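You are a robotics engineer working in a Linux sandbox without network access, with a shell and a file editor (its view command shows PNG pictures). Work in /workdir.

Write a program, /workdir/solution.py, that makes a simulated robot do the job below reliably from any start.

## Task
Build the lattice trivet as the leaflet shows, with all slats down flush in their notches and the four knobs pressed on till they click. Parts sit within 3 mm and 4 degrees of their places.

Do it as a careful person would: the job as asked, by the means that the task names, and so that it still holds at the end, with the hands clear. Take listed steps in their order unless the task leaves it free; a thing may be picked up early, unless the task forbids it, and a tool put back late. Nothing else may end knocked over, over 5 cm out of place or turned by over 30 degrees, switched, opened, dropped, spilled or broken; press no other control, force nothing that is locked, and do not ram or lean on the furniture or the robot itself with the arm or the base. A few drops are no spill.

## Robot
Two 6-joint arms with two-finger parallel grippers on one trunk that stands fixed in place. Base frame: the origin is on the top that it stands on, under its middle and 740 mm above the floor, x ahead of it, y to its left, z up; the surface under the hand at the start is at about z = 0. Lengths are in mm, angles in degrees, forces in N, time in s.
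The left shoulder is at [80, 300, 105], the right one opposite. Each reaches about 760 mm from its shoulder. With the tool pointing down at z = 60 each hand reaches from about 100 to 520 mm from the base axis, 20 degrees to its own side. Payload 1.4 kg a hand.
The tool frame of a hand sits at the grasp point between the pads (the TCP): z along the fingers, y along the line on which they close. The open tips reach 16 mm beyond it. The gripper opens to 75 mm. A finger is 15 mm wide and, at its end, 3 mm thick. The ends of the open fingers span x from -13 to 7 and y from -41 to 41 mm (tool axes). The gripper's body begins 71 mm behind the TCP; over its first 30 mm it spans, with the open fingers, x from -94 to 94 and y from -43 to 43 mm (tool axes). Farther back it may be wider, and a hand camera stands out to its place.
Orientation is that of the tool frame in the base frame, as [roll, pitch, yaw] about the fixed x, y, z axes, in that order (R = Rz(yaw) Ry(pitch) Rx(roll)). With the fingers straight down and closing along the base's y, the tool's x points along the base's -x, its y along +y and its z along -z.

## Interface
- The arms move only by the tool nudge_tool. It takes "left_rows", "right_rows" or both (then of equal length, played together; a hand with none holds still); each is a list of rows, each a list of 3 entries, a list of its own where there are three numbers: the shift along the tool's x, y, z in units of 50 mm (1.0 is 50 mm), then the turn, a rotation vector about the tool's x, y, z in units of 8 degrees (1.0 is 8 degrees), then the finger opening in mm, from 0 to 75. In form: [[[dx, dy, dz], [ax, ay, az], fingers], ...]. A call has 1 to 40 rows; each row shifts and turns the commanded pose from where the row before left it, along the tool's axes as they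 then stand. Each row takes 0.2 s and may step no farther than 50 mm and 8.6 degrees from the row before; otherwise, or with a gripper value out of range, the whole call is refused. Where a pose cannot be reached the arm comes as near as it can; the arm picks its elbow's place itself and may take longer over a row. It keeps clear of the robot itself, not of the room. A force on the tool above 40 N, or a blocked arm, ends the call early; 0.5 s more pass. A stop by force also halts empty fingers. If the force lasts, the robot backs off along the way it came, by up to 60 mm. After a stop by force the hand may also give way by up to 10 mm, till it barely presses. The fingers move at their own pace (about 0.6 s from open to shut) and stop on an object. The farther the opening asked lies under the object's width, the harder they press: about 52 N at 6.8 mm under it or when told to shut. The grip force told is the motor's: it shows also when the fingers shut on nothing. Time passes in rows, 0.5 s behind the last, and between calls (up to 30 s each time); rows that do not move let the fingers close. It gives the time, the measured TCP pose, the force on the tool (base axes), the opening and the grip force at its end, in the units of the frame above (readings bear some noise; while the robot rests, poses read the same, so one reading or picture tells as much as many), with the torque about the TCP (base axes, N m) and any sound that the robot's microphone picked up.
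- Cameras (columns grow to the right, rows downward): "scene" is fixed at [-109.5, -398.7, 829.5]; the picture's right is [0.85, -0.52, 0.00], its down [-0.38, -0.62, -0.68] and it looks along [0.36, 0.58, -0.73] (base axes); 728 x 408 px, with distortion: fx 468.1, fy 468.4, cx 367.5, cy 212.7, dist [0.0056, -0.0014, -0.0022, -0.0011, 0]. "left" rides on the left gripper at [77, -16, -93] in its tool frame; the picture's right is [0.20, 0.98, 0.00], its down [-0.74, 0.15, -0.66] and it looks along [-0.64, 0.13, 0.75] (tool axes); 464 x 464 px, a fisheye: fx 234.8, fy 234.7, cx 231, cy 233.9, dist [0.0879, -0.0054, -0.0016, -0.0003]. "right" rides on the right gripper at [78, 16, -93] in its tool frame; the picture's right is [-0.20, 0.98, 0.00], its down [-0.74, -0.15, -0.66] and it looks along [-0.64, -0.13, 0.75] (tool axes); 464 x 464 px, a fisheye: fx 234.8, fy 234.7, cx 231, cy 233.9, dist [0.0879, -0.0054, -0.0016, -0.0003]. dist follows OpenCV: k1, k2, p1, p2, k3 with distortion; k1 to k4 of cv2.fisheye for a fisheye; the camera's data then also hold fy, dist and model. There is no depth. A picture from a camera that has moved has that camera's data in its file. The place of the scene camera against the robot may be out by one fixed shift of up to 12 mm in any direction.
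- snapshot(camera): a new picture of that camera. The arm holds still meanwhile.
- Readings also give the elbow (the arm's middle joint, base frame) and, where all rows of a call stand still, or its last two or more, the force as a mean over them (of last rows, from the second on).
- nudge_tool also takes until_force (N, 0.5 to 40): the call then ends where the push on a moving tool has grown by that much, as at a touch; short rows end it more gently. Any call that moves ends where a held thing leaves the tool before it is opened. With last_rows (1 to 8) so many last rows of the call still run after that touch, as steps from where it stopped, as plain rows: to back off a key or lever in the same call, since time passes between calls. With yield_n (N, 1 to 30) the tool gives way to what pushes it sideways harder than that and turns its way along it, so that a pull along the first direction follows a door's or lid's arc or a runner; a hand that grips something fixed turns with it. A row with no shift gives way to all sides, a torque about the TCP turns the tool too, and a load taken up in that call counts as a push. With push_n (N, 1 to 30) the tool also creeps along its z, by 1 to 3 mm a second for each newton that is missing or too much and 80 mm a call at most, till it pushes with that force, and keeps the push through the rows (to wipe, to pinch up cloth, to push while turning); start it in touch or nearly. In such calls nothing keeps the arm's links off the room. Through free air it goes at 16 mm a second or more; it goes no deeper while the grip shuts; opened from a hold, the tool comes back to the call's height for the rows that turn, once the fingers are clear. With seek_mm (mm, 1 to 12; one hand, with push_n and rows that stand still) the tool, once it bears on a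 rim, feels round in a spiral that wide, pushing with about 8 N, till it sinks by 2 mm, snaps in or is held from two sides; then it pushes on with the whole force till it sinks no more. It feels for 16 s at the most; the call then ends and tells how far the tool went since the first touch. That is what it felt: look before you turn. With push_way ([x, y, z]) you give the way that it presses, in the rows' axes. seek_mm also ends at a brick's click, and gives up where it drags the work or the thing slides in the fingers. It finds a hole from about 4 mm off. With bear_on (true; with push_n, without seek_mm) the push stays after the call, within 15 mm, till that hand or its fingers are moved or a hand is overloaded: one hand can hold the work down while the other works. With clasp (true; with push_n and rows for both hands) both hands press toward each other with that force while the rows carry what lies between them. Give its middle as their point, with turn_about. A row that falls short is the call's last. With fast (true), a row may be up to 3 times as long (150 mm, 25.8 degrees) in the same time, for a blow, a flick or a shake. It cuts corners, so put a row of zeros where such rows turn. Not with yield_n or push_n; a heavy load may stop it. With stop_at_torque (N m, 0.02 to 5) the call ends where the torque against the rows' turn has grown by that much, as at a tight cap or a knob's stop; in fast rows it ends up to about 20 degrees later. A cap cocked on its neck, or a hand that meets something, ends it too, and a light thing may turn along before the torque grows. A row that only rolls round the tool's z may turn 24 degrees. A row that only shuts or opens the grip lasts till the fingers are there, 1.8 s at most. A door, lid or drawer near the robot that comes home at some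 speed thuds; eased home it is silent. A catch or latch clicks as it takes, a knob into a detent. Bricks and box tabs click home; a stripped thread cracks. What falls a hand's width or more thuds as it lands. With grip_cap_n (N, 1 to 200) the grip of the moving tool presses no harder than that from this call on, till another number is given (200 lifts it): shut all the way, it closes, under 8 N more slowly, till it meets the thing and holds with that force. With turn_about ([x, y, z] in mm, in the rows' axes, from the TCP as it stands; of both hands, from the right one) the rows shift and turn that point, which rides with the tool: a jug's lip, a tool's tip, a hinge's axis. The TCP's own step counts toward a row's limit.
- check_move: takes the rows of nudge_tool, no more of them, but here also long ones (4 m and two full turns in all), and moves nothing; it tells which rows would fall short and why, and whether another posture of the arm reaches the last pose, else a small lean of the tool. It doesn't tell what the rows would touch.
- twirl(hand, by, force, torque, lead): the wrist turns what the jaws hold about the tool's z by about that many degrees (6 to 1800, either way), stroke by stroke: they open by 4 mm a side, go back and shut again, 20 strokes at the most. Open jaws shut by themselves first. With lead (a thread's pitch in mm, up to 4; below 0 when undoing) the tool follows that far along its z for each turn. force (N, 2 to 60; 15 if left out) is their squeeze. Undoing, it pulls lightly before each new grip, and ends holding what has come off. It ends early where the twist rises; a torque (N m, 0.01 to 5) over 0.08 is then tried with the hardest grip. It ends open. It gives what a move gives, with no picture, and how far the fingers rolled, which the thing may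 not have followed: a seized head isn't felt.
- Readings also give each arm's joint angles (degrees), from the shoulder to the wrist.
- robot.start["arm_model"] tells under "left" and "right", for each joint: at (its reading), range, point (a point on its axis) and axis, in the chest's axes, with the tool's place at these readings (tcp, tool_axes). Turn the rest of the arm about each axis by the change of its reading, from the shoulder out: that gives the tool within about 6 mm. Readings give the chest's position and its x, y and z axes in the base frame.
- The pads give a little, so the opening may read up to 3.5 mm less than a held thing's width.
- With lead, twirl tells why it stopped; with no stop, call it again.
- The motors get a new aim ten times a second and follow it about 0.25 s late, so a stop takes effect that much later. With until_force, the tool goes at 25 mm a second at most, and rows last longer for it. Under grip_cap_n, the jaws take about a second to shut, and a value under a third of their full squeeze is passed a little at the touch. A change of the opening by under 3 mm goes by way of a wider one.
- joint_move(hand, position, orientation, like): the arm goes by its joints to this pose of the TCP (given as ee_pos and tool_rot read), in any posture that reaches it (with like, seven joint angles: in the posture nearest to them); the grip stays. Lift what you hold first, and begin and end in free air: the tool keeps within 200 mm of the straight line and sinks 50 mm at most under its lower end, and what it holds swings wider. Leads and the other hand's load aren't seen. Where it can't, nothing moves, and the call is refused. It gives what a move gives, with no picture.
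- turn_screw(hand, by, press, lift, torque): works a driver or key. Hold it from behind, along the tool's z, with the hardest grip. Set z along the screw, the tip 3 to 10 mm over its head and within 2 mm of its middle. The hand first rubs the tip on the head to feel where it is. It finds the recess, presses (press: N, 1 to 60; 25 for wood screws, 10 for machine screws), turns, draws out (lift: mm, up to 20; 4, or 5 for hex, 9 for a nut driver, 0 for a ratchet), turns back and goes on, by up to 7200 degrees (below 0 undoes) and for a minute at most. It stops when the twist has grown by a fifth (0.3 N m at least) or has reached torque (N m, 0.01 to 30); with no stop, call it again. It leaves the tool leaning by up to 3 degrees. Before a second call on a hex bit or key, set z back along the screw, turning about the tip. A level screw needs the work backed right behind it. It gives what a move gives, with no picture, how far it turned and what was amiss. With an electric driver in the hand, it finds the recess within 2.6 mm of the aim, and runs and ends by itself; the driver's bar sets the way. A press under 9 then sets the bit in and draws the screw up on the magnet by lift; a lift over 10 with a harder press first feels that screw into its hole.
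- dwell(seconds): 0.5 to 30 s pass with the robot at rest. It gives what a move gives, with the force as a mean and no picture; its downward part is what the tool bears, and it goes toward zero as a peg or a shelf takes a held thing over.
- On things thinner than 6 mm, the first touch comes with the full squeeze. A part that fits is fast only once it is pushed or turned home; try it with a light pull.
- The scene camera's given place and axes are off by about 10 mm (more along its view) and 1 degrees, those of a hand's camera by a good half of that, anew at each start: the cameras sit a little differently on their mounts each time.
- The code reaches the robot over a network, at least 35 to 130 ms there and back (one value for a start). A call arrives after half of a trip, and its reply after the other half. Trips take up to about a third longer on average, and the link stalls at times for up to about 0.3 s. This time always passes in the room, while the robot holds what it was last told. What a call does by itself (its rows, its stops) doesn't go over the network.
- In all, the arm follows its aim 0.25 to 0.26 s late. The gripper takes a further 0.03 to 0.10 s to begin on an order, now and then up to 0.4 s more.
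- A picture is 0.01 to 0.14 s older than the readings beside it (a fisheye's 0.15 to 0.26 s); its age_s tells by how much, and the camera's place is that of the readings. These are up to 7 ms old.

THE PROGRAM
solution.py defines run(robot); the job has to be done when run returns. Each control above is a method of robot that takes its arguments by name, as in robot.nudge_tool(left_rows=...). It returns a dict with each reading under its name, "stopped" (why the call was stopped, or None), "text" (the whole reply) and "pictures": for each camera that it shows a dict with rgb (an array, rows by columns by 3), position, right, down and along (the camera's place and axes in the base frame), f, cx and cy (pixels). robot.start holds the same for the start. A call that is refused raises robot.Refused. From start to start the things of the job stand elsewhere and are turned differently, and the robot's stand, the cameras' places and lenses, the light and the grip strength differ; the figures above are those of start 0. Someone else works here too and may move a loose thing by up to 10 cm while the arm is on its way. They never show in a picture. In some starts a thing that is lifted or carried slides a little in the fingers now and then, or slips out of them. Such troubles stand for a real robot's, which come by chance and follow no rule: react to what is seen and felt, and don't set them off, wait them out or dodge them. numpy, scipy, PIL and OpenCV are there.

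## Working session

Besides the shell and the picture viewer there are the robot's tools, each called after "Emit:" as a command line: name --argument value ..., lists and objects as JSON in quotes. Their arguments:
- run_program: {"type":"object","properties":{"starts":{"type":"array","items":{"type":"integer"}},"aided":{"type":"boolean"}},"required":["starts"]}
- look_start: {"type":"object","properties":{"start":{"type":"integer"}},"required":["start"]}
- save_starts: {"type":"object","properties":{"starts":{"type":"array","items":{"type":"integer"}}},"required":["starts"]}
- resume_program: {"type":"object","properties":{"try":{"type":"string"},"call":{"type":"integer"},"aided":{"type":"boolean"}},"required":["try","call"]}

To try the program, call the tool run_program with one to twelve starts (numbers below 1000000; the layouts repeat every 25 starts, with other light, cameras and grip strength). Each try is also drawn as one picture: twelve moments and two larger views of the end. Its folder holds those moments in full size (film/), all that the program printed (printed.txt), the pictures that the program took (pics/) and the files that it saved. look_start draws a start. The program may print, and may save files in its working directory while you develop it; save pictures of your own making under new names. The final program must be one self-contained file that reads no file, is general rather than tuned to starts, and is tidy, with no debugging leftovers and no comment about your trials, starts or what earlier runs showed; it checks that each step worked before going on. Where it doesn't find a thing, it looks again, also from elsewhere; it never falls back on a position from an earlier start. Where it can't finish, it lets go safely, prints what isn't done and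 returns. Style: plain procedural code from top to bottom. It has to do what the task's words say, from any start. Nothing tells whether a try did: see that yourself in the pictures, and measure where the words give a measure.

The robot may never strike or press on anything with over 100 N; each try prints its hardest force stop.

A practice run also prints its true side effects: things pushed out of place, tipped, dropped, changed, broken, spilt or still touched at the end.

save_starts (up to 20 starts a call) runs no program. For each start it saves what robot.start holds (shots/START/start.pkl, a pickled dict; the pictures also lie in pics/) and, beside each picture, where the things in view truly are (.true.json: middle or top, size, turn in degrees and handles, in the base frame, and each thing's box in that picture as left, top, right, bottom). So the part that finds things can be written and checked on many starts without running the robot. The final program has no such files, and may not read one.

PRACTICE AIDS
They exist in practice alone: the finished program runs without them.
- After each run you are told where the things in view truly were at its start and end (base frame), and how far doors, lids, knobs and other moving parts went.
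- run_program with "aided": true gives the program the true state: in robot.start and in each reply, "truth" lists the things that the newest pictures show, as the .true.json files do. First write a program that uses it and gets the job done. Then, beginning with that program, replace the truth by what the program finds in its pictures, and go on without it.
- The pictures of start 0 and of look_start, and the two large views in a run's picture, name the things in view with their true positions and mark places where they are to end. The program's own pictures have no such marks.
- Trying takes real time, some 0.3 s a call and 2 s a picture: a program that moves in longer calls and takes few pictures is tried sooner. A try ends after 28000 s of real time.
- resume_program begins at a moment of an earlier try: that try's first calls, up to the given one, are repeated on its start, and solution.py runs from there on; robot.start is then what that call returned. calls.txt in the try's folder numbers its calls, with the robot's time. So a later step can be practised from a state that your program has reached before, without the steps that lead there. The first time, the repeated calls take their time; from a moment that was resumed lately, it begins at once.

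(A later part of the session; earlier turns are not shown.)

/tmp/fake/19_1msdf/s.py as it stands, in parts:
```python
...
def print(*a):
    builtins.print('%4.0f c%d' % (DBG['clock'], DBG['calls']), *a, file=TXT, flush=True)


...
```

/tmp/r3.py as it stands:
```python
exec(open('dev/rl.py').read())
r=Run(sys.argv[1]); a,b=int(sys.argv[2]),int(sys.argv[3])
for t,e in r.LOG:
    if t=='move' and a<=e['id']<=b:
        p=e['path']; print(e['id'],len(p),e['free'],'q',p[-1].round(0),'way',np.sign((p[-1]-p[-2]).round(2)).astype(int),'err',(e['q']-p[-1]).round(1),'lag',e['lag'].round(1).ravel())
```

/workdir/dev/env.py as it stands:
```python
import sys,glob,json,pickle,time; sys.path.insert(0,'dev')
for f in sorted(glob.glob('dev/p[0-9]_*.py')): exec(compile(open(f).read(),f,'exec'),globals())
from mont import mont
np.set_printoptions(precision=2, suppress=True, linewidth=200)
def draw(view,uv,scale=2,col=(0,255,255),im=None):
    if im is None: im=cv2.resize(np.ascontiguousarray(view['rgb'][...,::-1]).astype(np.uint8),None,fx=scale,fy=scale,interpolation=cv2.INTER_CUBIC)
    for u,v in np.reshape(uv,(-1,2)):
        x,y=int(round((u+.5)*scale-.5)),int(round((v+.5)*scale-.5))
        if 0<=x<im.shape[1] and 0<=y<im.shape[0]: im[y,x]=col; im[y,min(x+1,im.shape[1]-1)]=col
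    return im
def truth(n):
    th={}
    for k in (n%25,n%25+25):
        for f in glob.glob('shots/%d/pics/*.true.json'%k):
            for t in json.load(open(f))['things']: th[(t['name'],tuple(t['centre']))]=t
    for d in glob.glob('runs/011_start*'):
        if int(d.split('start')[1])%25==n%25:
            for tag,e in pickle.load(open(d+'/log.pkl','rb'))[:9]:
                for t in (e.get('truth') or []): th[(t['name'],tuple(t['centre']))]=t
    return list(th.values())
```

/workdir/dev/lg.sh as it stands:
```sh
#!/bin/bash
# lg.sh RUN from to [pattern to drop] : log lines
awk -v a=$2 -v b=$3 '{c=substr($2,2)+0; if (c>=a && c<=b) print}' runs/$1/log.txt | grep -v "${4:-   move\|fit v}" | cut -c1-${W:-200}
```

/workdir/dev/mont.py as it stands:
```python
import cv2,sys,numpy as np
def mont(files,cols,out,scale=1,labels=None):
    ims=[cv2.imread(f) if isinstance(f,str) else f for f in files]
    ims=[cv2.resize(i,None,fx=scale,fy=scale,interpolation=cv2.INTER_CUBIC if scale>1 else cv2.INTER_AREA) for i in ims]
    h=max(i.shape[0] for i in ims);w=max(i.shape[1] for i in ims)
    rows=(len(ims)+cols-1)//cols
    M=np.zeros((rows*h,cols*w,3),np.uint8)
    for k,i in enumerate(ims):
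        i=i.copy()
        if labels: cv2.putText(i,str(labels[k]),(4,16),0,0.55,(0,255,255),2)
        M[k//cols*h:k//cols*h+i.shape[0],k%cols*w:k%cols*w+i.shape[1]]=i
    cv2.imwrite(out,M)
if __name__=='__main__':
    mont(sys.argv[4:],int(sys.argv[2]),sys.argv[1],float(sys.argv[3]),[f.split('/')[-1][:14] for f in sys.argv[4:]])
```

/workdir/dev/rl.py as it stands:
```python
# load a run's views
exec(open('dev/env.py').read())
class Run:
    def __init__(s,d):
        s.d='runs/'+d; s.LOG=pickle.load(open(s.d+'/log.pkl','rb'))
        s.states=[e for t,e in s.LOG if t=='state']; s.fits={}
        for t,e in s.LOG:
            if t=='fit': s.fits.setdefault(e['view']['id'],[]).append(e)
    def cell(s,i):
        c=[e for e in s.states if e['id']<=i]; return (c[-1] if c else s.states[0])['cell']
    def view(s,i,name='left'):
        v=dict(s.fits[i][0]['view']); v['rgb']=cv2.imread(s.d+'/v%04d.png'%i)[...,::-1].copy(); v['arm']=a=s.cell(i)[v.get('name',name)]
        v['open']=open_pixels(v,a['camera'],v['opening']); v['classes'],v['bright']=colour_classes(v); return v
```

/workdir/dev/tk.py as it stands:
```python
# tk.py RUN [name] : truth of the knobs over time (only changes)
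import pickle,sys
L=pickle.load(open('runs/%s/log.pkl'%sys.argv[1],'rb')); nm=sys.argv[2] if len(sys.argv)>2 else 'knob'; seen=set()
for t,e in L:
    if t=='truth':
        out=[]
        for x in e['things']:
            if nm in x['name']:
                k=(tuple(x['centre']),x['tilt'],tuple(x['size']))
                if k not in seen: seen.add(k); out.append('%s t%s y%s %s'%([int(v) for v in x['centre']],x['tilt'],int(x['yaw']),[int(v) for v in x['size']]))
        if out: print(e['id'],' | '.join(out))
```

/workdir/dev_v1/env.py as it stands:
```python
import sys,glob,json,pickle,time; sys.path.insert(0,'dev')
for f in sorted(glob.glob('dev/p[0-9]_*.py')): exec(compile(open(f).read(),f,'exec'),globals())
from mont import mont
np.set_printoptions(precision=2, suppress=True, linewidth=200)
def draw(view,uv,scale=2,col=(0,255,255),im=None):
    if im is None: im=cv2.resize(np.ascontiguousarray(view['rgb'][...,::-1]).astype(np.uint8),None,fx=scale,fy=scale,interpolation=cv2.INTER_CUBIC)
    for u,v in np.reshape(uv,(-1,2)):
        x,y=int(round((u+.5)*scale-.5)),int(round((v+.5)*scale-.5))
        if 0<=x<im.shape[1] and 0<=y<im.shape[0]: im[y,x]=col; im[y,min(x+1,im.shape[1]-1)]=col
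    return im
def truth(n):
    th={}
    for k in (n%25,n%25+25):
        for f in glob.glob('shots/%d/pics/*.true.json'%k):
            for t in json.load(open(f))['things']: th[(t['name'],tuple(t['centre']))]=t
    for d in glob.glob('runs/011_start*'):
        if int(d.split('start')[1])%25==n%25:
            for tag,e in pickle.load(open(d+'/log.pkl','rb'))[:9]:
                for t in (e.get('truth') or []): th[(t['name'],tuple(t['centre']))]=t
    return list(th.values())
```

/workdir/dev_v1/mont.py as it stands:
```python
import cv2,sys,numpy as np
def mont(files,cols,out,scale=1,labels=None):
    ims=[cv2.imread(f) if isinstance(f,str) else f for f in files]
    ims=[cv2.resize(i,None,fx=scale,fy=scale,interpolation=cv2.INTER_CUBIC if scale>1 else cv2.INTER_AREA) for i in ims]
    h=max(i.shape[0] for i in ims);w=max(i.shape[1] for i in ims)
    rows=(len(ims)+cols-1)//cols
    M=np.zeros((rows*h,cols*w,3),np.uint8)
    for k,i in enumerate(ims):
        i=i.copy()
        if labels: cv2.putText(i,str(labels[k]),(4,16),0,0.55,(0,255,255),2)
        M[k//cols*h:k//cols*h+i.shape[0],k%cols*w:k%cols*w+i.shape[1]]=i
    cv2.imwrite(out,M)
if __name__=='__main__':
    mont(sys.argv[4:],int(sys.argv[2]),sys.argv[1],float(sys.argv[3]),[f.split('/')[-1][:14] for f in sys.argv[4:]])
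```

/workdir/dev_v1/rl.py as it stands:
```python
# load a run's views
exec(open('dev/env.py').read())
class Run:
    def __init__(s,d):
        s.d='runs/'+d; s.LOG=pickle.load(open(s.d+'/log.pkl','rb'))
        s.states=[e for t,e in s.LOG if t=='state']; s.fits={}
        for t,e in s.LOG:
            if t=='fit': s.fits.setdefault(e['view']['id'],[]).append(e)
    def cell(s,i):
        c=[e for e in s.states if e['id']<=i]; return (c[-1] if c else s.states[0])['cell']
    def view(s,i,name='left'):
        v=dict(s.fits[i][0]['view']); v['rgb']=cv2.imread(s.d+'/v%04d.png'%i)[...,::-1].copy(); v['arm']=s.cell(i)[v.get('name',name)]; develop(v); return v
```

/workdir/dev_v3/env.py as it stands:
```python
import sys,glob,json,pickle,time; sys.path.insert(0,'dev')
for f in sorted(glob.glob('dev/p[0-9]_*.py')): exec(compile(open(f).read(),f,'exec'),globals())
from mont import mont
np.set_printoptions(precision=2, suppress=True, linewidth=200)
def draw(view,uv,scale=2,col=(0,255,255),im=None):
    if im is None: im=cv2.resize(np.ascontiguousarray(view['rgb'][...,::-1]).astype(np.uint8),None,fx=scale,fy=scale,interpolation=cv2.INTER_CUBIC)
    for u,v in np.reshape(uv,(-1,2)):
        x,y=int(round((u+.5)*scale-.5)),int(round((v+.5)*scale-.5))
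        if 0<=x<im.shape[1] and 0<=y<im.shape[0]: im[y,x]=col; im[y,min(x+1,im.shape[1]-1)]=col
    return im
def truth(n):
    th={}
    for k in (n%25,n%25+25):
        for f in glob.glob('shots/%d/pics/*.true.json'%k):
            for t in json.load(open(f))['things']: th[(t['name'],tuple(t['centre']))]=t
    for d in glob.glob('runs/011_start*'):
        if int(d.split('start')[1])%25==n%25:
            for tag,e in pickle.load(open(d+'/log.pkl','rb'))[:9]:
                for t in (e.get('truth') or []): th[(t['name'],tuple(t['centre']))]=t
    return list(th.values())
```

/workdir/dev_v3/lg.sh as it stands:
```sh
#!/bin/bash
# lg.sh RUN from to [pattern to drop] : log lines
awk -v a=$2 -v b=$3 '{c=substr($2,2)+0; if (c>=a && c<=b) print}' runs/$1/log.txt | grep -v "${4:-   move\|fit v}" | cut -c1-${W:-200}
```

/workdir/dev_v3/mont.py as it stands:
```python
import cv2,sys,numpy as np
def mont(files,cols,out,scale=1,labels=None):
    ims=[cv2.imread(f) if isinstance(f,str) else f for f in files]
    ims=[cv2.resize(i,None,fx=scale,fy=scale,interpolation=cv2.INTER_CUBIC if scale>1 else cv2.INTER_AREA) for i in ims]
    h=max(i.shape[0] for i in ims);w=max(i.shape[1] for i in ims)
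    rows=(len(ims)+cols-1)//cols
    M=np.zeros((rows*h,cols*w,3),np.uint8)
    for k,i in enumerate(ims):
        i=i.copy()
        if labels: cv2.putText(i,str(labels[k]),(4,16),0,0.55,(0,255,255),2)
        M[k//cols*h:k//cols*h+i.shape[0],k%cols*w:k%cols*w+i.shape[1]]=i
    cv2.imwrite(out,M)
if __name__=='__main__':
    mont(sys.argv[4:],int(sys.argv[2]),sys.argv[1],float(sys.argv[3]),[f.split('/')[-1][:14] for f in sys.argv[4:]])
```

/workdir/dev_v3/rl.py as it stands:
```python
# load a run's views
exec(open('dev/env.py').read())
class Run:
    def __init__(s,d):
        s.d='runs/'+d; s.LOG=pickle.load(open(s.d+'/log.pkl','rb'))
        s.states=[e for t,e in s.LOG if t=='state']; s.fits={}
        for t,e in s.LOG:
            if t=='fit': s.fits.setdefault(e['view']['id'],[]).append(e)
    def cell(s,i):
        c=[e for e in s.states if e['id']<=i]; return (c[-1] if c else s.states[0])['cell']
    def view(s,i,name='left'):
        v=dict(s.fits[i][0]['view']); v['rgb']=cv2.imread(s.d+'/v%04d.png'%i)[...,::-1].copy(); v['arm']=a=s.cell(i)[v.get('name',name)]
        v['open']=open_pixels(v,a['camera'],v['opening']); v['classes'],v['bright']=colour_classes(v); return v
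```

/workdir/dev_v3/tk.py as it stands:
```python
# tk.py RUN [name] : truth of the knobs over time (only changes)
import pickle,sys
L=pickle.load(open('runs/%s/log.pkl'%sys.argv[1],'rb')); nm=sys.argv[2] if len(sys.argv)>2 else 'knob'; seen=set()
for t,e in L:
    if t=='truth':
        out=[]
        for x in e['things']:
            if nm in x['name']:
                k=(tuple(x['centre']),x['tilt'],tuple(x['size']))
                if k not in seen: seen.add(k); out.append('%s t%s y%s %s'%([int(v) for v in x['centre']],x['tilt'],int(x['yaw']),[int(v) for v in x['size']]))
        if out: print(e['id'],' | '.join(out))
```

```bash
cd /workdir; python3 /tmp/r3.py 017_start14 312 338 | cut -c1-200; grep -n "^ *3[12][0-9] \|^ *33[0-6] " runs/017_start14/calls.txt | sed -n 12,30p | cut -c1-220; head -5 runs/017_start14/calls.txt | cut -c1-200
```

```text
313 7 True q [ -1. -25. 139.  71.  88.  24.] way [ 1  1 -1 -1  1  1] err [ 0.6  2.6 -1.  -0.7  0.9  0.5] lag [0.3 0.2 0.8 0.6 0.3 0.3 0.7 0.9 0.7 0.3 0.6 0.7]
315 7 True q [ -1. -25. 139.  71.  88.  24.] way [ 1  1 -1 -1  1  1] err [ 0.6  2.2 -0.5 -0.4  0.7  0.6] lag [ 0.1 -0.1  0.8  0.6  0.1  0.   0.7  0.9  0.5  0.2  0.6  0.7]
317 7 True q [ -1. -25. 139.  71.  89.  24.] way [ 1  1 -1 -1  1  1] err [ 0.8  2.  -0.5 -0.3  0.6  0.8] lag [-0.2 -0.5  0.8  0.6 -0.1 -0.2  0.7  0.9  0.3  0.1  0.6  0.7]
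319 7 True q [ -0. -25. 139.  71.  89.  24.] way [ 1  1 -1 -1  1  1] err [ 0.5  2.4 -0.6 -0.3  0.6  0.6] lag [-0.3 -0.8  0.8  0.6 -0.3 -0.5  0.7  0.9  0.1 -0.   0.6  0.7]
321 7 True q [ -1. -25. 139.  71.  89.  24.] way [ 1  1 -1 -1  1  1] err [ 0.6  2.5 -0.6 -0.5  0.5  0.6] lag [-0.6 -1.   0.8  0.6 -0.5 -0.7  0.7  0.9 -0.1 -0.2  0.6  0.7]
323 7 True q [ -0. -25. 139.  71.  89.  24.] way [ 1  1 -1 -1  1  1] err [-0.1  2.2 -0.5 -0.3  0.5 -0.2] lag [-0.5 -1.   0.8  0.6 -0.7 -0.6  0.7  0.9 -0.2 -0.3  0.6  0.7]
325 7 True q [ -1. -25. 139.  71.  89.  24.] way [ 1  1 -1 -1  1  1] err [ 0.1  2.4 -0.5  0.   0.5 -0.1] lag [-0.6 -1.   0.8  0.6 -0.8 -0.6  0.7  0.9 -0.4 -0.3  0.6  0.7]
327 7 False q [ -1. -24. 142.  68.  89.  24.] way [-1  1  1 -1  1 -1] err [ 0.6  1.7 -2.8  1.9  0.4  0.5] lag [-0.6 -1.   0.8  0.6 -0.8 -0.6  0.7  0.9 -0.4 -0.3  0.6  0.7]
329 3 False q [ -1. -25. 140.  70.  89.  24.] way [ 1 -1 -1  1  0  1] err [ 1.   2.3 -1.4  0.1  0.7  1.1] lag [-0.6 -1.   0.8  0.6 -0.8 -0.6  0.7  0.9 -0.4 -0.3  0.6  0.7]
330 4 False q [ -1. -25. 138.  72.  89.  24.] way [ 1 -1 -1  1  0  1] err [ 0.8  2.6 -0.1 -0.8  0.7  1. ] lag [-0.6 -1.   0.8  0.6 -0.8 -0.6  0.7  0.9 -0.4 -0.3  0.6  0.7]
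332 7 True q [ -1. -25. 139.  72.  89.  24.] way [ 1  1  1 -1  1  1] err [ 0.8  2.4 -0.9 -0.1  0.4  0.7] lag [-0.9 -1.   1.1  0.6 -1.  -0.8  0.7  0.9 -0.4 -0.3  0.6  0.7]
334 7 True q [ -0. -25. 139.  71.  88.  24.] way [ 1  1 -1 -1  1  1] err [ 0.5  2.5 -0.2 -0.2  0.5  0.6] lag [-1.  -1.   1.1  0.6 -1.  -1.   0.7  0.9 -0.5 -0.4  0.6  0.7]
336 7 True q [ -1. -25. 139.  71.  89.  24.] way [ 1  1  1 -1  1  1] err [ 0.3  2.1 -0.4 -0.2  0.4  0.2] lag [-1.  -1.   1.2  0.6 -1.  -1.   0.7  0.9 -0.5 -0.5  0.6  0.7]
338 7 True q [ -0. -25. 139.  71.  89.  25.] way [ 1  1 -1 -1  1  1] err [ 0.5  3.  -0.2 -0.2  0.6  0.4] lag [-1.  -1.   1.2  0.6 -1.  -1.   0.7  0.9 -0.6 -0.6  0.6  0.7]
321:321 614.2 s nudge_tool
322:322 614.3 s snapshot
323:323 617.8 s nudge_tool
324:324 617.9 s snapshot
325:325 621.4 s nudge_tool
326:326 621.4 s snapshot
327:327 625.0 s nudge_tool
328:328 625.1 s snapshot
329:329 627.9 s nudge_tool
330:330 630.2 s nudge_tool
331:331 630.3 s snapshot
332:332 634.1 s nudge_tool
333:333 634.2 s snapshot
334:334 638.0 s nudge_tool
335:335 638.0 s snapshot
336:336 641.6 s nudge_tool
1 4.8 s nudge_tool
2 7.6 s nudge_tool
3 7.7 s check_move
4 11.6 s nudge_tool
5 11.7 s check_move
```

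```bash
cd /workdir; python3 /tmp/r3.py 017_start14 296 313 | cut -c1-200; sed -n 300,314p runs/017_start14/calls.txt | tr '\n' ';'; W=170 dev/lg.sh 017_start14 303 313 "fit v"; echo; W=170 dev/lg.sh 017_start19 226 234 "fit v"
```

```text
298 12 True q [-8. 24. 89. 72. 90. -2.] way [-1  1 -1  1  0 -1] err [ 0.  -0.4  0.5 -0.4  0.6  0.1] lag [0.5 0.9 0.7 0.8 0.7 0.5 0.7 0.6 1.4 0.5 0.6 0.7]
300 4 True q [-8. 25. 94. 66. 90. -2.] way [ 0  1  1 -1  0  0] err [ 0.  -0.2  0.4 -0.1  0.5  0.1] lag [0.5 1.  0.6 0.8 0.7 0.5 0.7 0.6 1.4 0.5 0.6 0.7]
301 8 False q [-8. 27. 98. 59. 90. -2.] way [ 0  1  1 -1  0  0] err [-0.  -0.3 -0.6  1.   0.4  0.1] lag [0.5 1.  0.6 0.8 0.7 0.5 0.7 0.6 1.4 0.5 0.6 0.7]
302 5 True q [-8. 25. 93. 67. 90. -2.] way [ 0 -1 -1  1  0  0] err [-0.1  0.6 -0.3  0.2  0.4  0. ] lag [0.5 1.  0.6 0.7 0.7 0.5 0.7 0.9 1.3 0.5 0.6 0.7]
304 7 True q [-8. 26. 97. 61. 90. -2.] way [ 0  1  1 -1  0  0] err [-0.1  0.2 -0.5  0.3  0.4  0.1] lag [0.5 0.9 0.7 0.7 0.7 0.5 0.7 0.9 1.3 0.6 0.6 0.7]
306 8 True q [-8. 24. 89. 72. 90. -2.] way [ 0 -1 -1  1  0  0] err [-0.1  0.5 -0.1 -0.2  0.3  0.1] lag [0.5 0.9 0.7 0.8 0.7 0.5 0.7 1.  1.3 0.6 0.6 0.7]
308 10 True q [ -0. -25. 137.  73.  88.  25.] way [ 1 -1  1  1 -1  1] err [-0.6 -0.4 -0.2  0.3  0.2 -0.7] lag [0.7 0.9 0.8 0.6 0.7 0.7 0.7 0.9 1.3 0.6 0.6 0.7]
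311 7 True q [ -1. -25. 139.  71.  88.  24.] way [ 1  1 -1 -1  1  1] err [ 0.4  1.6 -0.7 -0.   0.3  0.9] lag [0.5 0.6 0.8 0.6 0.6 0.4 0.7 0.9 1.  0.6 0.6 0.7]
313 7 True q [ -1. -25. 139.  71.  88.  24.] way [ 1  1 -1 -1  1  1] err [ 0.6  2.6 -1.  -0.7  0.9  0.5] lag [0.3 0.2 0.8 0.6 0.3 0.3 0.7 0.9 0.7 0.3 0.6 0.7]
300 574.5 s nudge_tool;301 577.4 s nudge_tool;302 579.8 s nudge_tool;303 579.8 s snapshot;304 582.9 s nudge_tool;305 584.3 s nudge_tool;306 587.2 s nudge_tool;307 587.3 s check_move;308 590.7 s nudge_tool;309 591.5 s joint_move;310 591.5 s snapshot;311 595.4 s nudge_tool;312 595.5 s snapshot;313 599.2 s nudge_tool;314 599.3 s snapshot; 580 c303       colour knob 0.96 seen 1.00
 583 c304    move 7 z19 miss [0.83 1.57 0.78 0.42 0.09 0.13] F [-0.6, 1.0, 0.5] w 38.0
 587 c306    move 8 z72 miss [ 0.62  1.57 -2.42  0.31  0.27  0.14] F [1.7, 0.0, -0.6] w 20.6
 587 c306 TAKEN knob 20.6 [ 0.91 -0.07  0.85  0.42 -0.05  0.17]
 591 c308    move 10 z72 miss [-0.38  1.97  1.37  0.1  -0.25 -0.16] F [-0.8, 1.3, 0.4] w 20.6
 592 c310   MISS [ 2.19 -0.02 23.   -0.21 -0.52 -0.19] frame (245,165,91) load [ 2.23 -0.05 21.89  0.42  5.05  0.15]
 595 c311    move 7 z63 miss [ 2.39 -0.28  0.01  0.4   0.89  0.43] F [1.6, -1.1, 0.2] w 20.6
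 595 c312   MISS [ 2.04 -1.74 12.62  0.66  0.65  0.29] frame (245,166,91) load [ 2.17 -0.11 21.89  0.42  5.05  0.15]
 599 c313    move 7 z64 miss [ 6.    1.36 -1.29  0.97  0.91 -0.16] F [-0.7, 0.7, -0.4] w 20.6

 429 c226    parts p(360,-120,175)0.75 r(295,-185,162)1.08 r(280,5,2)0.68 k(398,425,0)1.22 k(435,382,0)1.22 k(460,340,0)1.22 k(425,548,0)1.18 cpu 0.9
 429 c226       colour pale 0.73 seen 1.00
 429 c226 PLAN pale left (359,-119,-3) x-34/l-15 cost 12 True cpu 0.0
 433 c227    move 4 z53 miss [ 0.65  0.47 -0.7   0.1  -0.06  0.06] F [0.1, 0.2, -0.5] w 27.9
 433 c228       colour pale 0.79 seen 1.00
 437 c229    move 7 z27 miss [ 1.2  -1.1   3.99 -0.24 -0.44  0.01] F [1.7, -3.5, 1.8] w 27.9
 440 c231    KEYS {'left hand out of reach, approached as far as the arm can': 'row 8 (row 8: joint 4 at its end (1 is at the shoulder); short by 6.0 mm and 0.0'}
 440 c231    TEXT ['left hand out of reach, approached as far as the arm can: row 8 (row 8: joint 4 at its end (1 is at the shoulder); short by 6.0 mm and 0.0 degrees)']
 441 c232 follow TROUBLE the move was cut short: out of reach
 441 c232 pick_up TROUBLE the move was cut short: out of reach
 441 c232 take TROUBLE the move was cut short: out of reach
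 441 c232 pale part: the move was cut short: out of reach
 444 c234    move 7 z81 miss [-1.9   1.56 -8.62  0.98  0.51 -0.12] F [0.1, 0.9, -1.4] w 10.8
```

```bash
cd /workdir; cat > dev/t44.py <<'E'
exec(open('dev/rl.py').read())
import os
rows=[]
for d in sorted(glob.glob('runs/017_start*')):
    r=Run(os.path.basename(d)); A=[int(l.split()[0]) for l in open(d+'/calls.txt') if 'joint_move' in l]
    M=[e for t,e in r.LOG if t=='move' and e['arm']=='left']
    for a in A:
        prev=[e for e in M if e['id']<a][-1]; nxt=[(i,e) for i,e in enumerate(M) if a<e['id']<a+9 and e['free'] and len(e['path'])>=7]
        if len(nxt)<1: continue
        offs=[]
        for i,e in nxt:
            p=e['path']; way=np.sign(p[-1]-p[-2]); lag=np.where(way>0,M[i-1]['lag'][0],M[i-1]['lag'][1])
            offs.append((e['q']-p[-1])-way*(lag-[.6,.8,.8,.65,.65,.65]))
        rows.append([int(d.split('start')[1]),a,len(nxt),*prev['path'][-1][1:3],*(prev['q']-prev['path'][-1]),*np.mean(offs,0)])
R=np.array(rows); print(len(R),'mean',R[:,11:].mean(0),'sd',R[:,11:].std(0))
print('corr with previous error',[np.corrcoef(R[:,5+j],R[:,11+j])[0,1].round(2) for j in range(6)])
for x in R[np.argsort(-norm(R[:,11:],axis=1))[:14]]: print(x[:5].round(0).astype(int),x[5:11].round(1),x[11:].round(1))
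E
python3 dev/t44.py
```

```text
171 mean [ 0.09 -0.02  0.15 -0.01 -0.05  0.03] sd [0.14 0.3  0.17 0.18 0.16 0.16]
corr with previous error [np.float64(-0.05), np.float64(-0.1), np.float64(0.06), np.float64(-0.06), np.float64(-0.19), np.float64(-0.05)]
[ 14 309   4 -25 137] [-0.6 -0.4 -0.2  0.3  0.2 -0.7] [ 0.8  2.5 -0.6 -0.6  0.8  1. ]
[ 14 360   4  13 100] [ 0.   2.8 -1.   0.5  0.3  0.5] [ 1.   0.5 -0.1 -0.   0.5  0.8]
[ 4 85  1 20 94] [-0.2  0.1  0.2  1.2  1.3 -0.5] [-0.1 -0.1  0.  -0.9 -1.  -0.4]
[ 45 267   2  31  76] [ 0.1 -0.1  0.1  0.1  0.7 -0. ] [ 0.2 -0.7  0.5 -0.6 -0.3  0.1]
[ 19 232   1  52  51] [ 0.  -0.1 -0.7  0.4  0.3  0. ] [ 0.1  0.8  0.7 -0.2 -0.2  0. ]
[ 45 380   2  51  40] [ 0.   0.3 -0.5  0.4 -0.   0.2] [ 0.2 -0.6  0.6 -0.3 -0.3  0.2]
[45 42  1 32 75] [ 0.  -0.1  0.   0.2 -0.4  0.2] [ 0.1 -0.6  0.5 -0.3 -0.1  0.2]
[ 40 426   3  33  72] [-0.  -0.2 -0.3  0.3 -0.3 -0.2] [ 0.1 -0.5  0.6 -0.3 -0.   0. ]
[ 45 433   2  35  67] [ 0.1  0.   0.1 -0.3 -0.6  0. ] [ 0.2 -0.7  0.3 -0.3 -0.2  0.1]
[ 47 355   2  34  73] [-0.3  0.2 -0.   0.1  0.2 -0.3] [-0.1 -0.5  0.5 -0.1 -0.   0.1]
[ 45 221   2  28  80] [-0.  -0.3  0.4 -0.1  0.2 -0.2] [ 0.1 -0.5  0.4 -0.2 -0.2 -0. ]
[ 14 283   2 -16 128] [-0.1 -0.1 -0.4  0.2  0.1 -0.3] [ 0.3  0.4  0.1 -0.1 -0.1  0.4]
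[  4 450   1   0 116] [ 0.1 -0.3  0.1  0.1  0.2  0.2] [ 0.3 -0.2  0.5 -0.2  0.1  0.1]
[ 19 420   1  25  83] [ 0.1  0.5 -0.3  0.2 -0.2 -0. ] [-0.  -0.5  0.3 -0.1  0.1 -0.2]
```

```bash
cd /workdir; ls runs/017_start26/ | grep "^[vm]03[5-8]" | tr '\n' ' '; W=200 dev/lg.sh 017_start26 358 382 "fit v\|  move"; python3 dev/mont.py dev/a.png 4 0.8 $(ls runs/017_start26/v03[67]*.png runs/017_start26/v038[0-2].png | tail -n 5) runs/017_start26/m0360.png runs/017_start26/m0382.png
```

```text
m0382.png m0387.png v0351.png v0353.png v0355.png v0357.png v0360.png v0365.png v0370.png v0373.png v0376.png v0379.png v0382.png v0387.png  665 c358   HEIGHT [ 0.01 -0.06 12.4 ]
 668 c360   MISS [-0.11  0.15 -1.2   0.15  0.11 -0.15] frame (351,140,44) load [-38.54  -0.4   28.51   0.2  -14.98   0.12]
 676 c365       colour red 0.97 seen 0.42
 676 c365 PLACED red [ 0.89  0.03 -0.5  -0.01 -0.87  0.01]
 676 c365 BUILT red
 676 c365 PLAN red right (232,68,132) x80/l-4 cost 65 False cpu 0.1
 700 c382    parts r(225,78,128)0.41 k(710,340,0)1.05 k(-30,-158,0)0.96 k(615,330,0)0.96 k(-25,-175,0)0.77 cpu 0.3
 700 c382 KNOWN right [ 1.01  0.12 -0.61 -4.59  0.51  0.4   0.34  0.03 -0.55] cam [ 0.85  2.63  3.36 -0.24  0.02  0.52] frame (350,140,44) leaflet (536,132,-35) cpu 5.5
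 700 c382 PLAN red left (225,78,-53) x-80/l-4 cost 60 False cpu 0.1[ WARN:0@0.066] global loadsave.cpp:275 findDecoder imread_('runs/017_start26/m0360.png'): can't open/read file: check file path/integrity
Traceback (most recent call last):
  File "/workdir/dev/mont.py", line 14, in <module>
    mont(sys.argv[4:],int(sys.argv[2]),sys.argv[1],float(sys.argv[3]),[f.split('/')[-1][:14] for f in sys.argv[4:]])
    ~~~~^^^^^^^^^^^^^^^^^^^^^^^^^^^^^^^^^^^^^^^^^^^^^^^^^^^^^^^^^^^^^^^^^^^^^^^^^^^^^^^^^^^^^^^^^^^^^^^^^^^^^^^^^^^^
  File "/workdir/dev/mont.py", line 4, in mont
    ims=[cv2.resize(i,None,fx=scale,fy=scale,interpolation=cv2.INTER_CUBIC if scale>1 else cv2.INTER_AREA) for i in ims]
         ~~~~~~~~~~^^^^^^^^^^^^^^^^^^^^^^^^^^^^^^^^^^^^^^^^^^^^^^^^^^^^^^^^^^^^^^^^^^^^^^^^^^^^^^^^^^^^^^^
cv2.error: OpenCV(4.12.0) /io/opencv/modules/imgproc/src/resize.cpp:4208: error: (-215:Assertion failed) !ssize.empty() in function 'resize'
```

```bash
cd /workdir; R=runs/017_start26; python3 dev/mont.py dev/a.png 4 0.9 $R/v0370.png $R/v0373.png $R/v0376.png $R/v0379.png $R/v0382.png $(ls $R/m03[0-5]*.png | tail -n 1) $R/m0382.png && echo ok
```

```text
ok
```

View /workdir/dev/a.png

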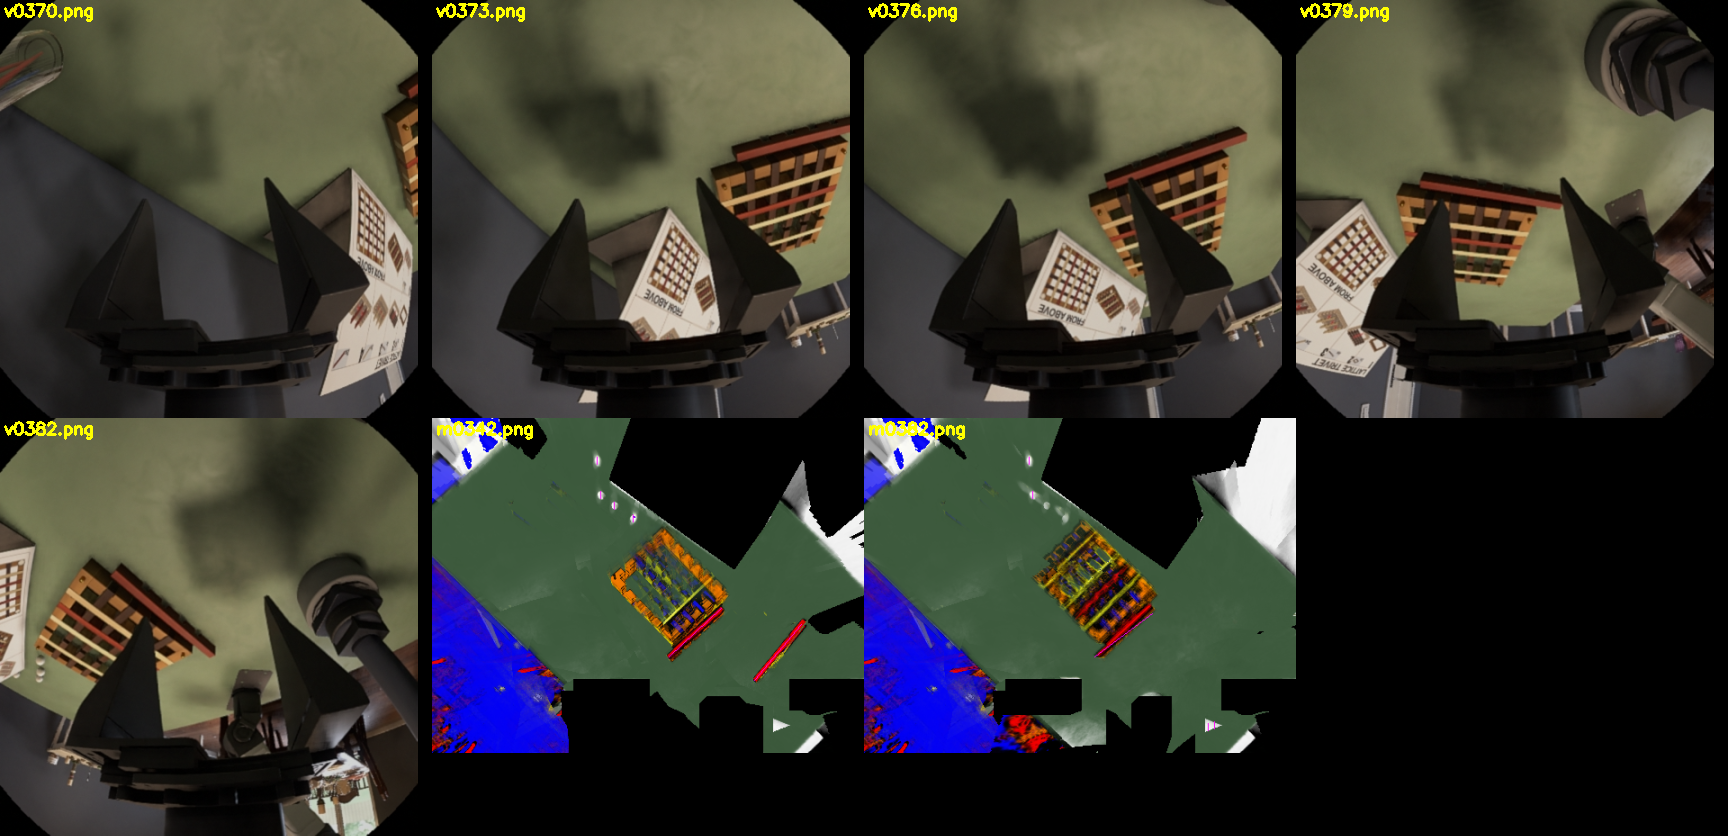

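```bash
cd /workdir; W=170 dev/lg.sh 017_start4 41 44 "  move"; W=170 dev/lg.sh 017_start4 68 88 "  move\|  parts" | tail -n 24; python3 dev/tk.py 017_start4 frame | head -8; W=170 dev/lg.sh 017_start4 104 125 "  move\|  parts\|fit v" | head
```

```text
  90 c43       fit v43 n1427 hits 88 share 0.10 [-1.54 -0.24 -2.38 -0.84 -0.07 -0.62]
  90 c43       fit v43 n1431 hits 120 share 0.14 [1.87 1.16 0.66 0.54 0.31 1.93]
  90 c43       fit v43 n1433 hits 141 share 0.15 [ 0.74 -2.63  0.18 -3.04  0.44 -0.27]
  90 c43       fit v43 n1404 hits 191 share 0.21 [-1.94 -0.27  1.27 -2.15 -0.39 -0.61]
  90 c43 see_both TROUBLE the frame is not where it was
  90 c43 long part: the frame is not where it was
 148 c74       fit v65 n1493 hits 625 share 0.84 [ 0.67  1.06  0.9  -0.85 -1.14  0.08]
 148 c74       fit v68 n1477 hits 619 share 0.78 [ 1.1   2.01  2.29 -1.97  0.54 -0.64]
 148 c74       fit v71 n1461 hits 742 share 0.72 [ 3.19  1.67  6.86 -0.87 -3.87  0.2 ]
 148 c74 KNOWN left [ 0.09 -0.19 -0.03 -2.27  0.63  2.25  0.08 -0.09 -0.08] cam [-1.78 -0.2  -4.06 -0.24 -0.18 -0.23] frame (340,195,42) leaflet (522,54,-38) cpu 9.9
 148 c74 PLAN long left (252,338,38) x-19/l0 cost 15 True cpu 0.0
 161 c77       fit v77 n521 hits 281 share 0.85 [-0.71  0.64 -1.06  0.29  0.18  0.47]
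 161 c77       fit v77 n521 hits 280 share 0.85 [ 0.31  0.61 -1.16  0.08  0.1   0.45]
 161 c77       colour long 0.80 seen 0.69
 161 c77 PLAN long left (254,331,38) x-19/l0 cost -4 True cpu 0.0
 166 c79       fit v79 n513 hits 274 share 0.72 [-0.02  0.58  0.17  0.09  0.1   0.44]
 166 c79       fit v79 n513 hits 274 share 0.72 [-0.02  0.58  0.17  0.09  0.1   0.44]
 166 c79       colour long 0.81 seen 0.73
 174 c82 TAKEN long 11.4 [ 0.5  -0.   -1.38  0.    0.24 -0.  ]
 178 c86       fit v86 n1421 hits 20 share 0.02 [ 0.52  0.27 -0.54  0.17 -0.02 -0.37]
 178 c86       fit v86 n1419 hits 33 share 0.04 [-0.01  0.68  2.63 -0.5  -0.13  0.42]
 178 c86       fit v86 n1421 hits 26 share 0.03 [ 0.45 -0.39  0.01  0.19 -0.02 -1.49]
 178 c86       fit v86 n1412 hits 41 share 0.04 [ 0.07 -1.07  1.03 -0.1  -0.07 -0.88]
 178 c86 see_both TROUBLE the frame is not where it was
 178 c86 long part: the frame is not where it was
7 [375, 175, 18] t0 y-137 [250, 200, 36]
34 [330, 198, 18] t0 y-138 [250, 200, 36]
86 [371, 108, 18] t0 y-140 [250, 200, 36]
89 [318, 213, 18] t0 y-110 [250, 200, 36]
154 [317, 213, 18] t0 y-109 [250, 200, 36]
```

```bash
cd /workdir; W=170 dev/lg.sh 017_start4 82 100 "fit v\|  parts"; R=runs/017_start4; ls $R | grep "^v00[89]" | tr '\n' ' '; python3 dev/mont.py dev/a.png 4 0.9 $R/v0043.png $R/v0079.png $R/v0086.png $R/v0089.png && echo ok
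```

```text
 174 c82    move 7 z70 miss [ 0.42  1.29 -1.12  0.58 -0.34 -0.09] F [-0.6, 0.6, 0.3] w 11.4
 174 c82 TAKEN long 11.4 [ 0.5  -0.   -1.38  0.    0.24 -0.  ]
 178 c84    move 11 z70 miss [-3.95  6.79 -1.57  1.74  0.89 -0.36] F [0.8, 0.5, 0.2] w 10.7
 178 c86 see_both TROUBLE the frame is not where it was
 178 c86 long part: the frame is not where it was
 184 c88    move 11 z70 miss [ 5.65 -1.41  1.03 -0.78 -1.41 -0.26] F [-0.2, 0.0, 1.0] w 10.7
 190 c91    move 6 z79 miss [ 3.16  1.08  0.46  0.33 -0.68  0.23] F [-0.4, -0.5, -1.1] w 10.7
 195 c94    move 5 z81 miss [ 1.73  0.85  1.01  0.05 -0.16  0.17] F [1.5, 0.4, 0.5] w 10.7
 200 c97    move 6 z81 miss [ 0.52  0.3   1.15  0.24 -0.03  0.35] F [-0.1, 0.9, 0.2] w 10.7
 206 c99    move 8 z41 miss [-1.26 -0.31 -0.76 -0.07  0.62  0.19] F [-0.2, 0.0, 0.3] w 10.7
 208 c100    move 5 z26 miss [ 0.75  1.53  4.18  0.26 -0.02  0.25] F [0.1, -0.9, 5.5] w 10.7
v0086.png v0089.png v0092.png v0095.png v0098.png ok
```

View /workdir/dev/a.png

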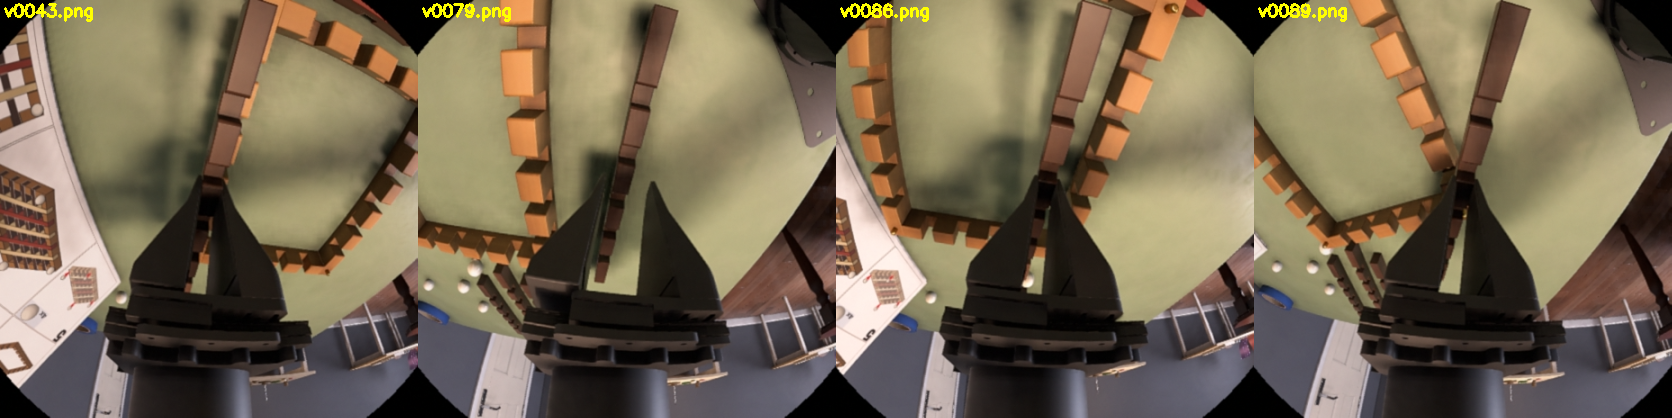

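```bash
cd /workdir; cat dev/tk.py | head -20; python3 - <<'E'
import pickle
L=pickle.load(open('/workdir/runs/017_start4/log.pkl','rb'))
for t,e in L:
    if t=='truth' and e['id'] in (34,43,77,79,86,89,92):
        print(e['id'],[(x['name'][:8],[round(v) for v in x['centre']],{k:x[k] for k in x if k in('tilt_deg','yaw_deg')}) for x in e['things'] if 'long' in x['name'] or 'frame' in x['name']])
E
python3 /tmp/r3.py 017_start4 79 91 | cut -c1-120; python3 dev/mont.py dev/a.png 2 2 runs/017_start4/v0086.png runs/017_start4/v0089.png; ls runs/017_start4/film | head -20
```

```text
# tk.py RUN [name] : truth of the knobs over time (only changes)
import pickle,sys
L=pickle.load(open('runs/%s/log.pkl'%sys.argv[1],'rb')); nm=sys.argv[2] if len(sys.argv)>2 else 'knob'; seen=set()
for t,e in L:
    if t=='truth':
        out=[]
        for x in e['things']:
            if nm in x['name']:
                k=(tuple(x['centre']),x['tilt'],tuple(x['size']))
                if k not in seen: seen.add(k); out.append('%s t%s y%s %s'%([int(v) for v in x['centre']],x['tilt'],int(x['yaw']),[int(v) for v in x['size']]))
        if out: print(e['id'],' | '.join(out))
34 [('trivet f', [330, 198, 18], {}), ('long sla', [381, 410, 10], {}), ('long sla', [517, 452, 10], {}), ('long sla', [530, 410, 10], {}), ('long sla', [601, 403, 10], {})]
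43 [('trivet f', [330, 198, 18], {}), ('long sla', [411, 136, 62], {}), ('long sla', [517, 452, 10], {}), ('long sla', [530, 410, 10], {}), ('long sla', [601, 403, 10], {})]
77 [('trivet f', [330, 198, 18], {}), ('long sla', [246, 331, 10], {}), ('long sla', [517, 452, 10], {}), ('long sla', [530, 410, 10], {}), ('long sla', [601, 403, 10], {})]
79 [('trivet f', [330, 198, 18], {}), ('long sla', [246, 331, 10], {}), ('long sla', [517, 452, 10], {}), ('long sla', [530, 410, 10], {}), ('long sla', [601, 403, 10], {})]
86 [('trivet f', [371, 108, 18], {}), ('long sla', [364, 168, 45], {}), ('long sla', [517, 452, 10], {}), ('long sla', [530, 410, 10], {}), ('long sla', [601, 403, 10], {})]
89 [('trivet f', [318, 213, 18], {}), ('long sla', [257, 330, 48], {}), ('long sla', [517, 452, 10], {}), ('long sla', [530, 410, 10], {}), ('long sla', [601, 403, 10], {})]
92 [('trivet f', [318, 213, 18], {}), ('long sla', [247, 353, 58], {}), ('long sla', [517, 452, 10], {}), ('long sla', [530, 410, 10], {}), ('long sla', [601, 403, 10], {})]
80 7 True q [-12.  -7. 136.  51.  90.  26.] way [ 0  1  1 -1  0  0] err [-0.   0.   0.3 -0.3  0.5 -0.1] lag [0.3 0.8 0.5
82 7 True q [-12. -11. 127.  64.  90.  26.] way [ 0 -1 -1  1  0  0] err [ 0.1 -0.2  0.3 -0.6  0.5 -0. ] lag [0.3 0.8 0.5
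84 11 True q [21. 20. 94. 66. 90. 64.] way [ 1  1 -1  1  0  1] err [-0.2  0.1  0.2  1.2  1.3 -0.5] lag [0.3 0.8 0.5 0.6 
88 11 True q [-12. -10. 126.  64.  90.  27.] way [-1 -1  1  1  0 -1] err [-0.1 -0.  -0.3 -0.9 -1.1 -0.3] lag [0.3 0.8 0.
91 6 True q [-16. -16. 128.  63.  92.  29.] way [-1 -1  1 -1  1  1] err [ 0.   0.  -0.2 -0.6  0.2  0.2] lag [0.3 0.8 0.6
00_0s.png
01_45s.png
02_96s.png
03_148s.png
04_209s.png
05_295s.png
06_367s.png
07_512s.png
08_706s.png
09_869s.png
10_1015s.png
11_1137s.png
```

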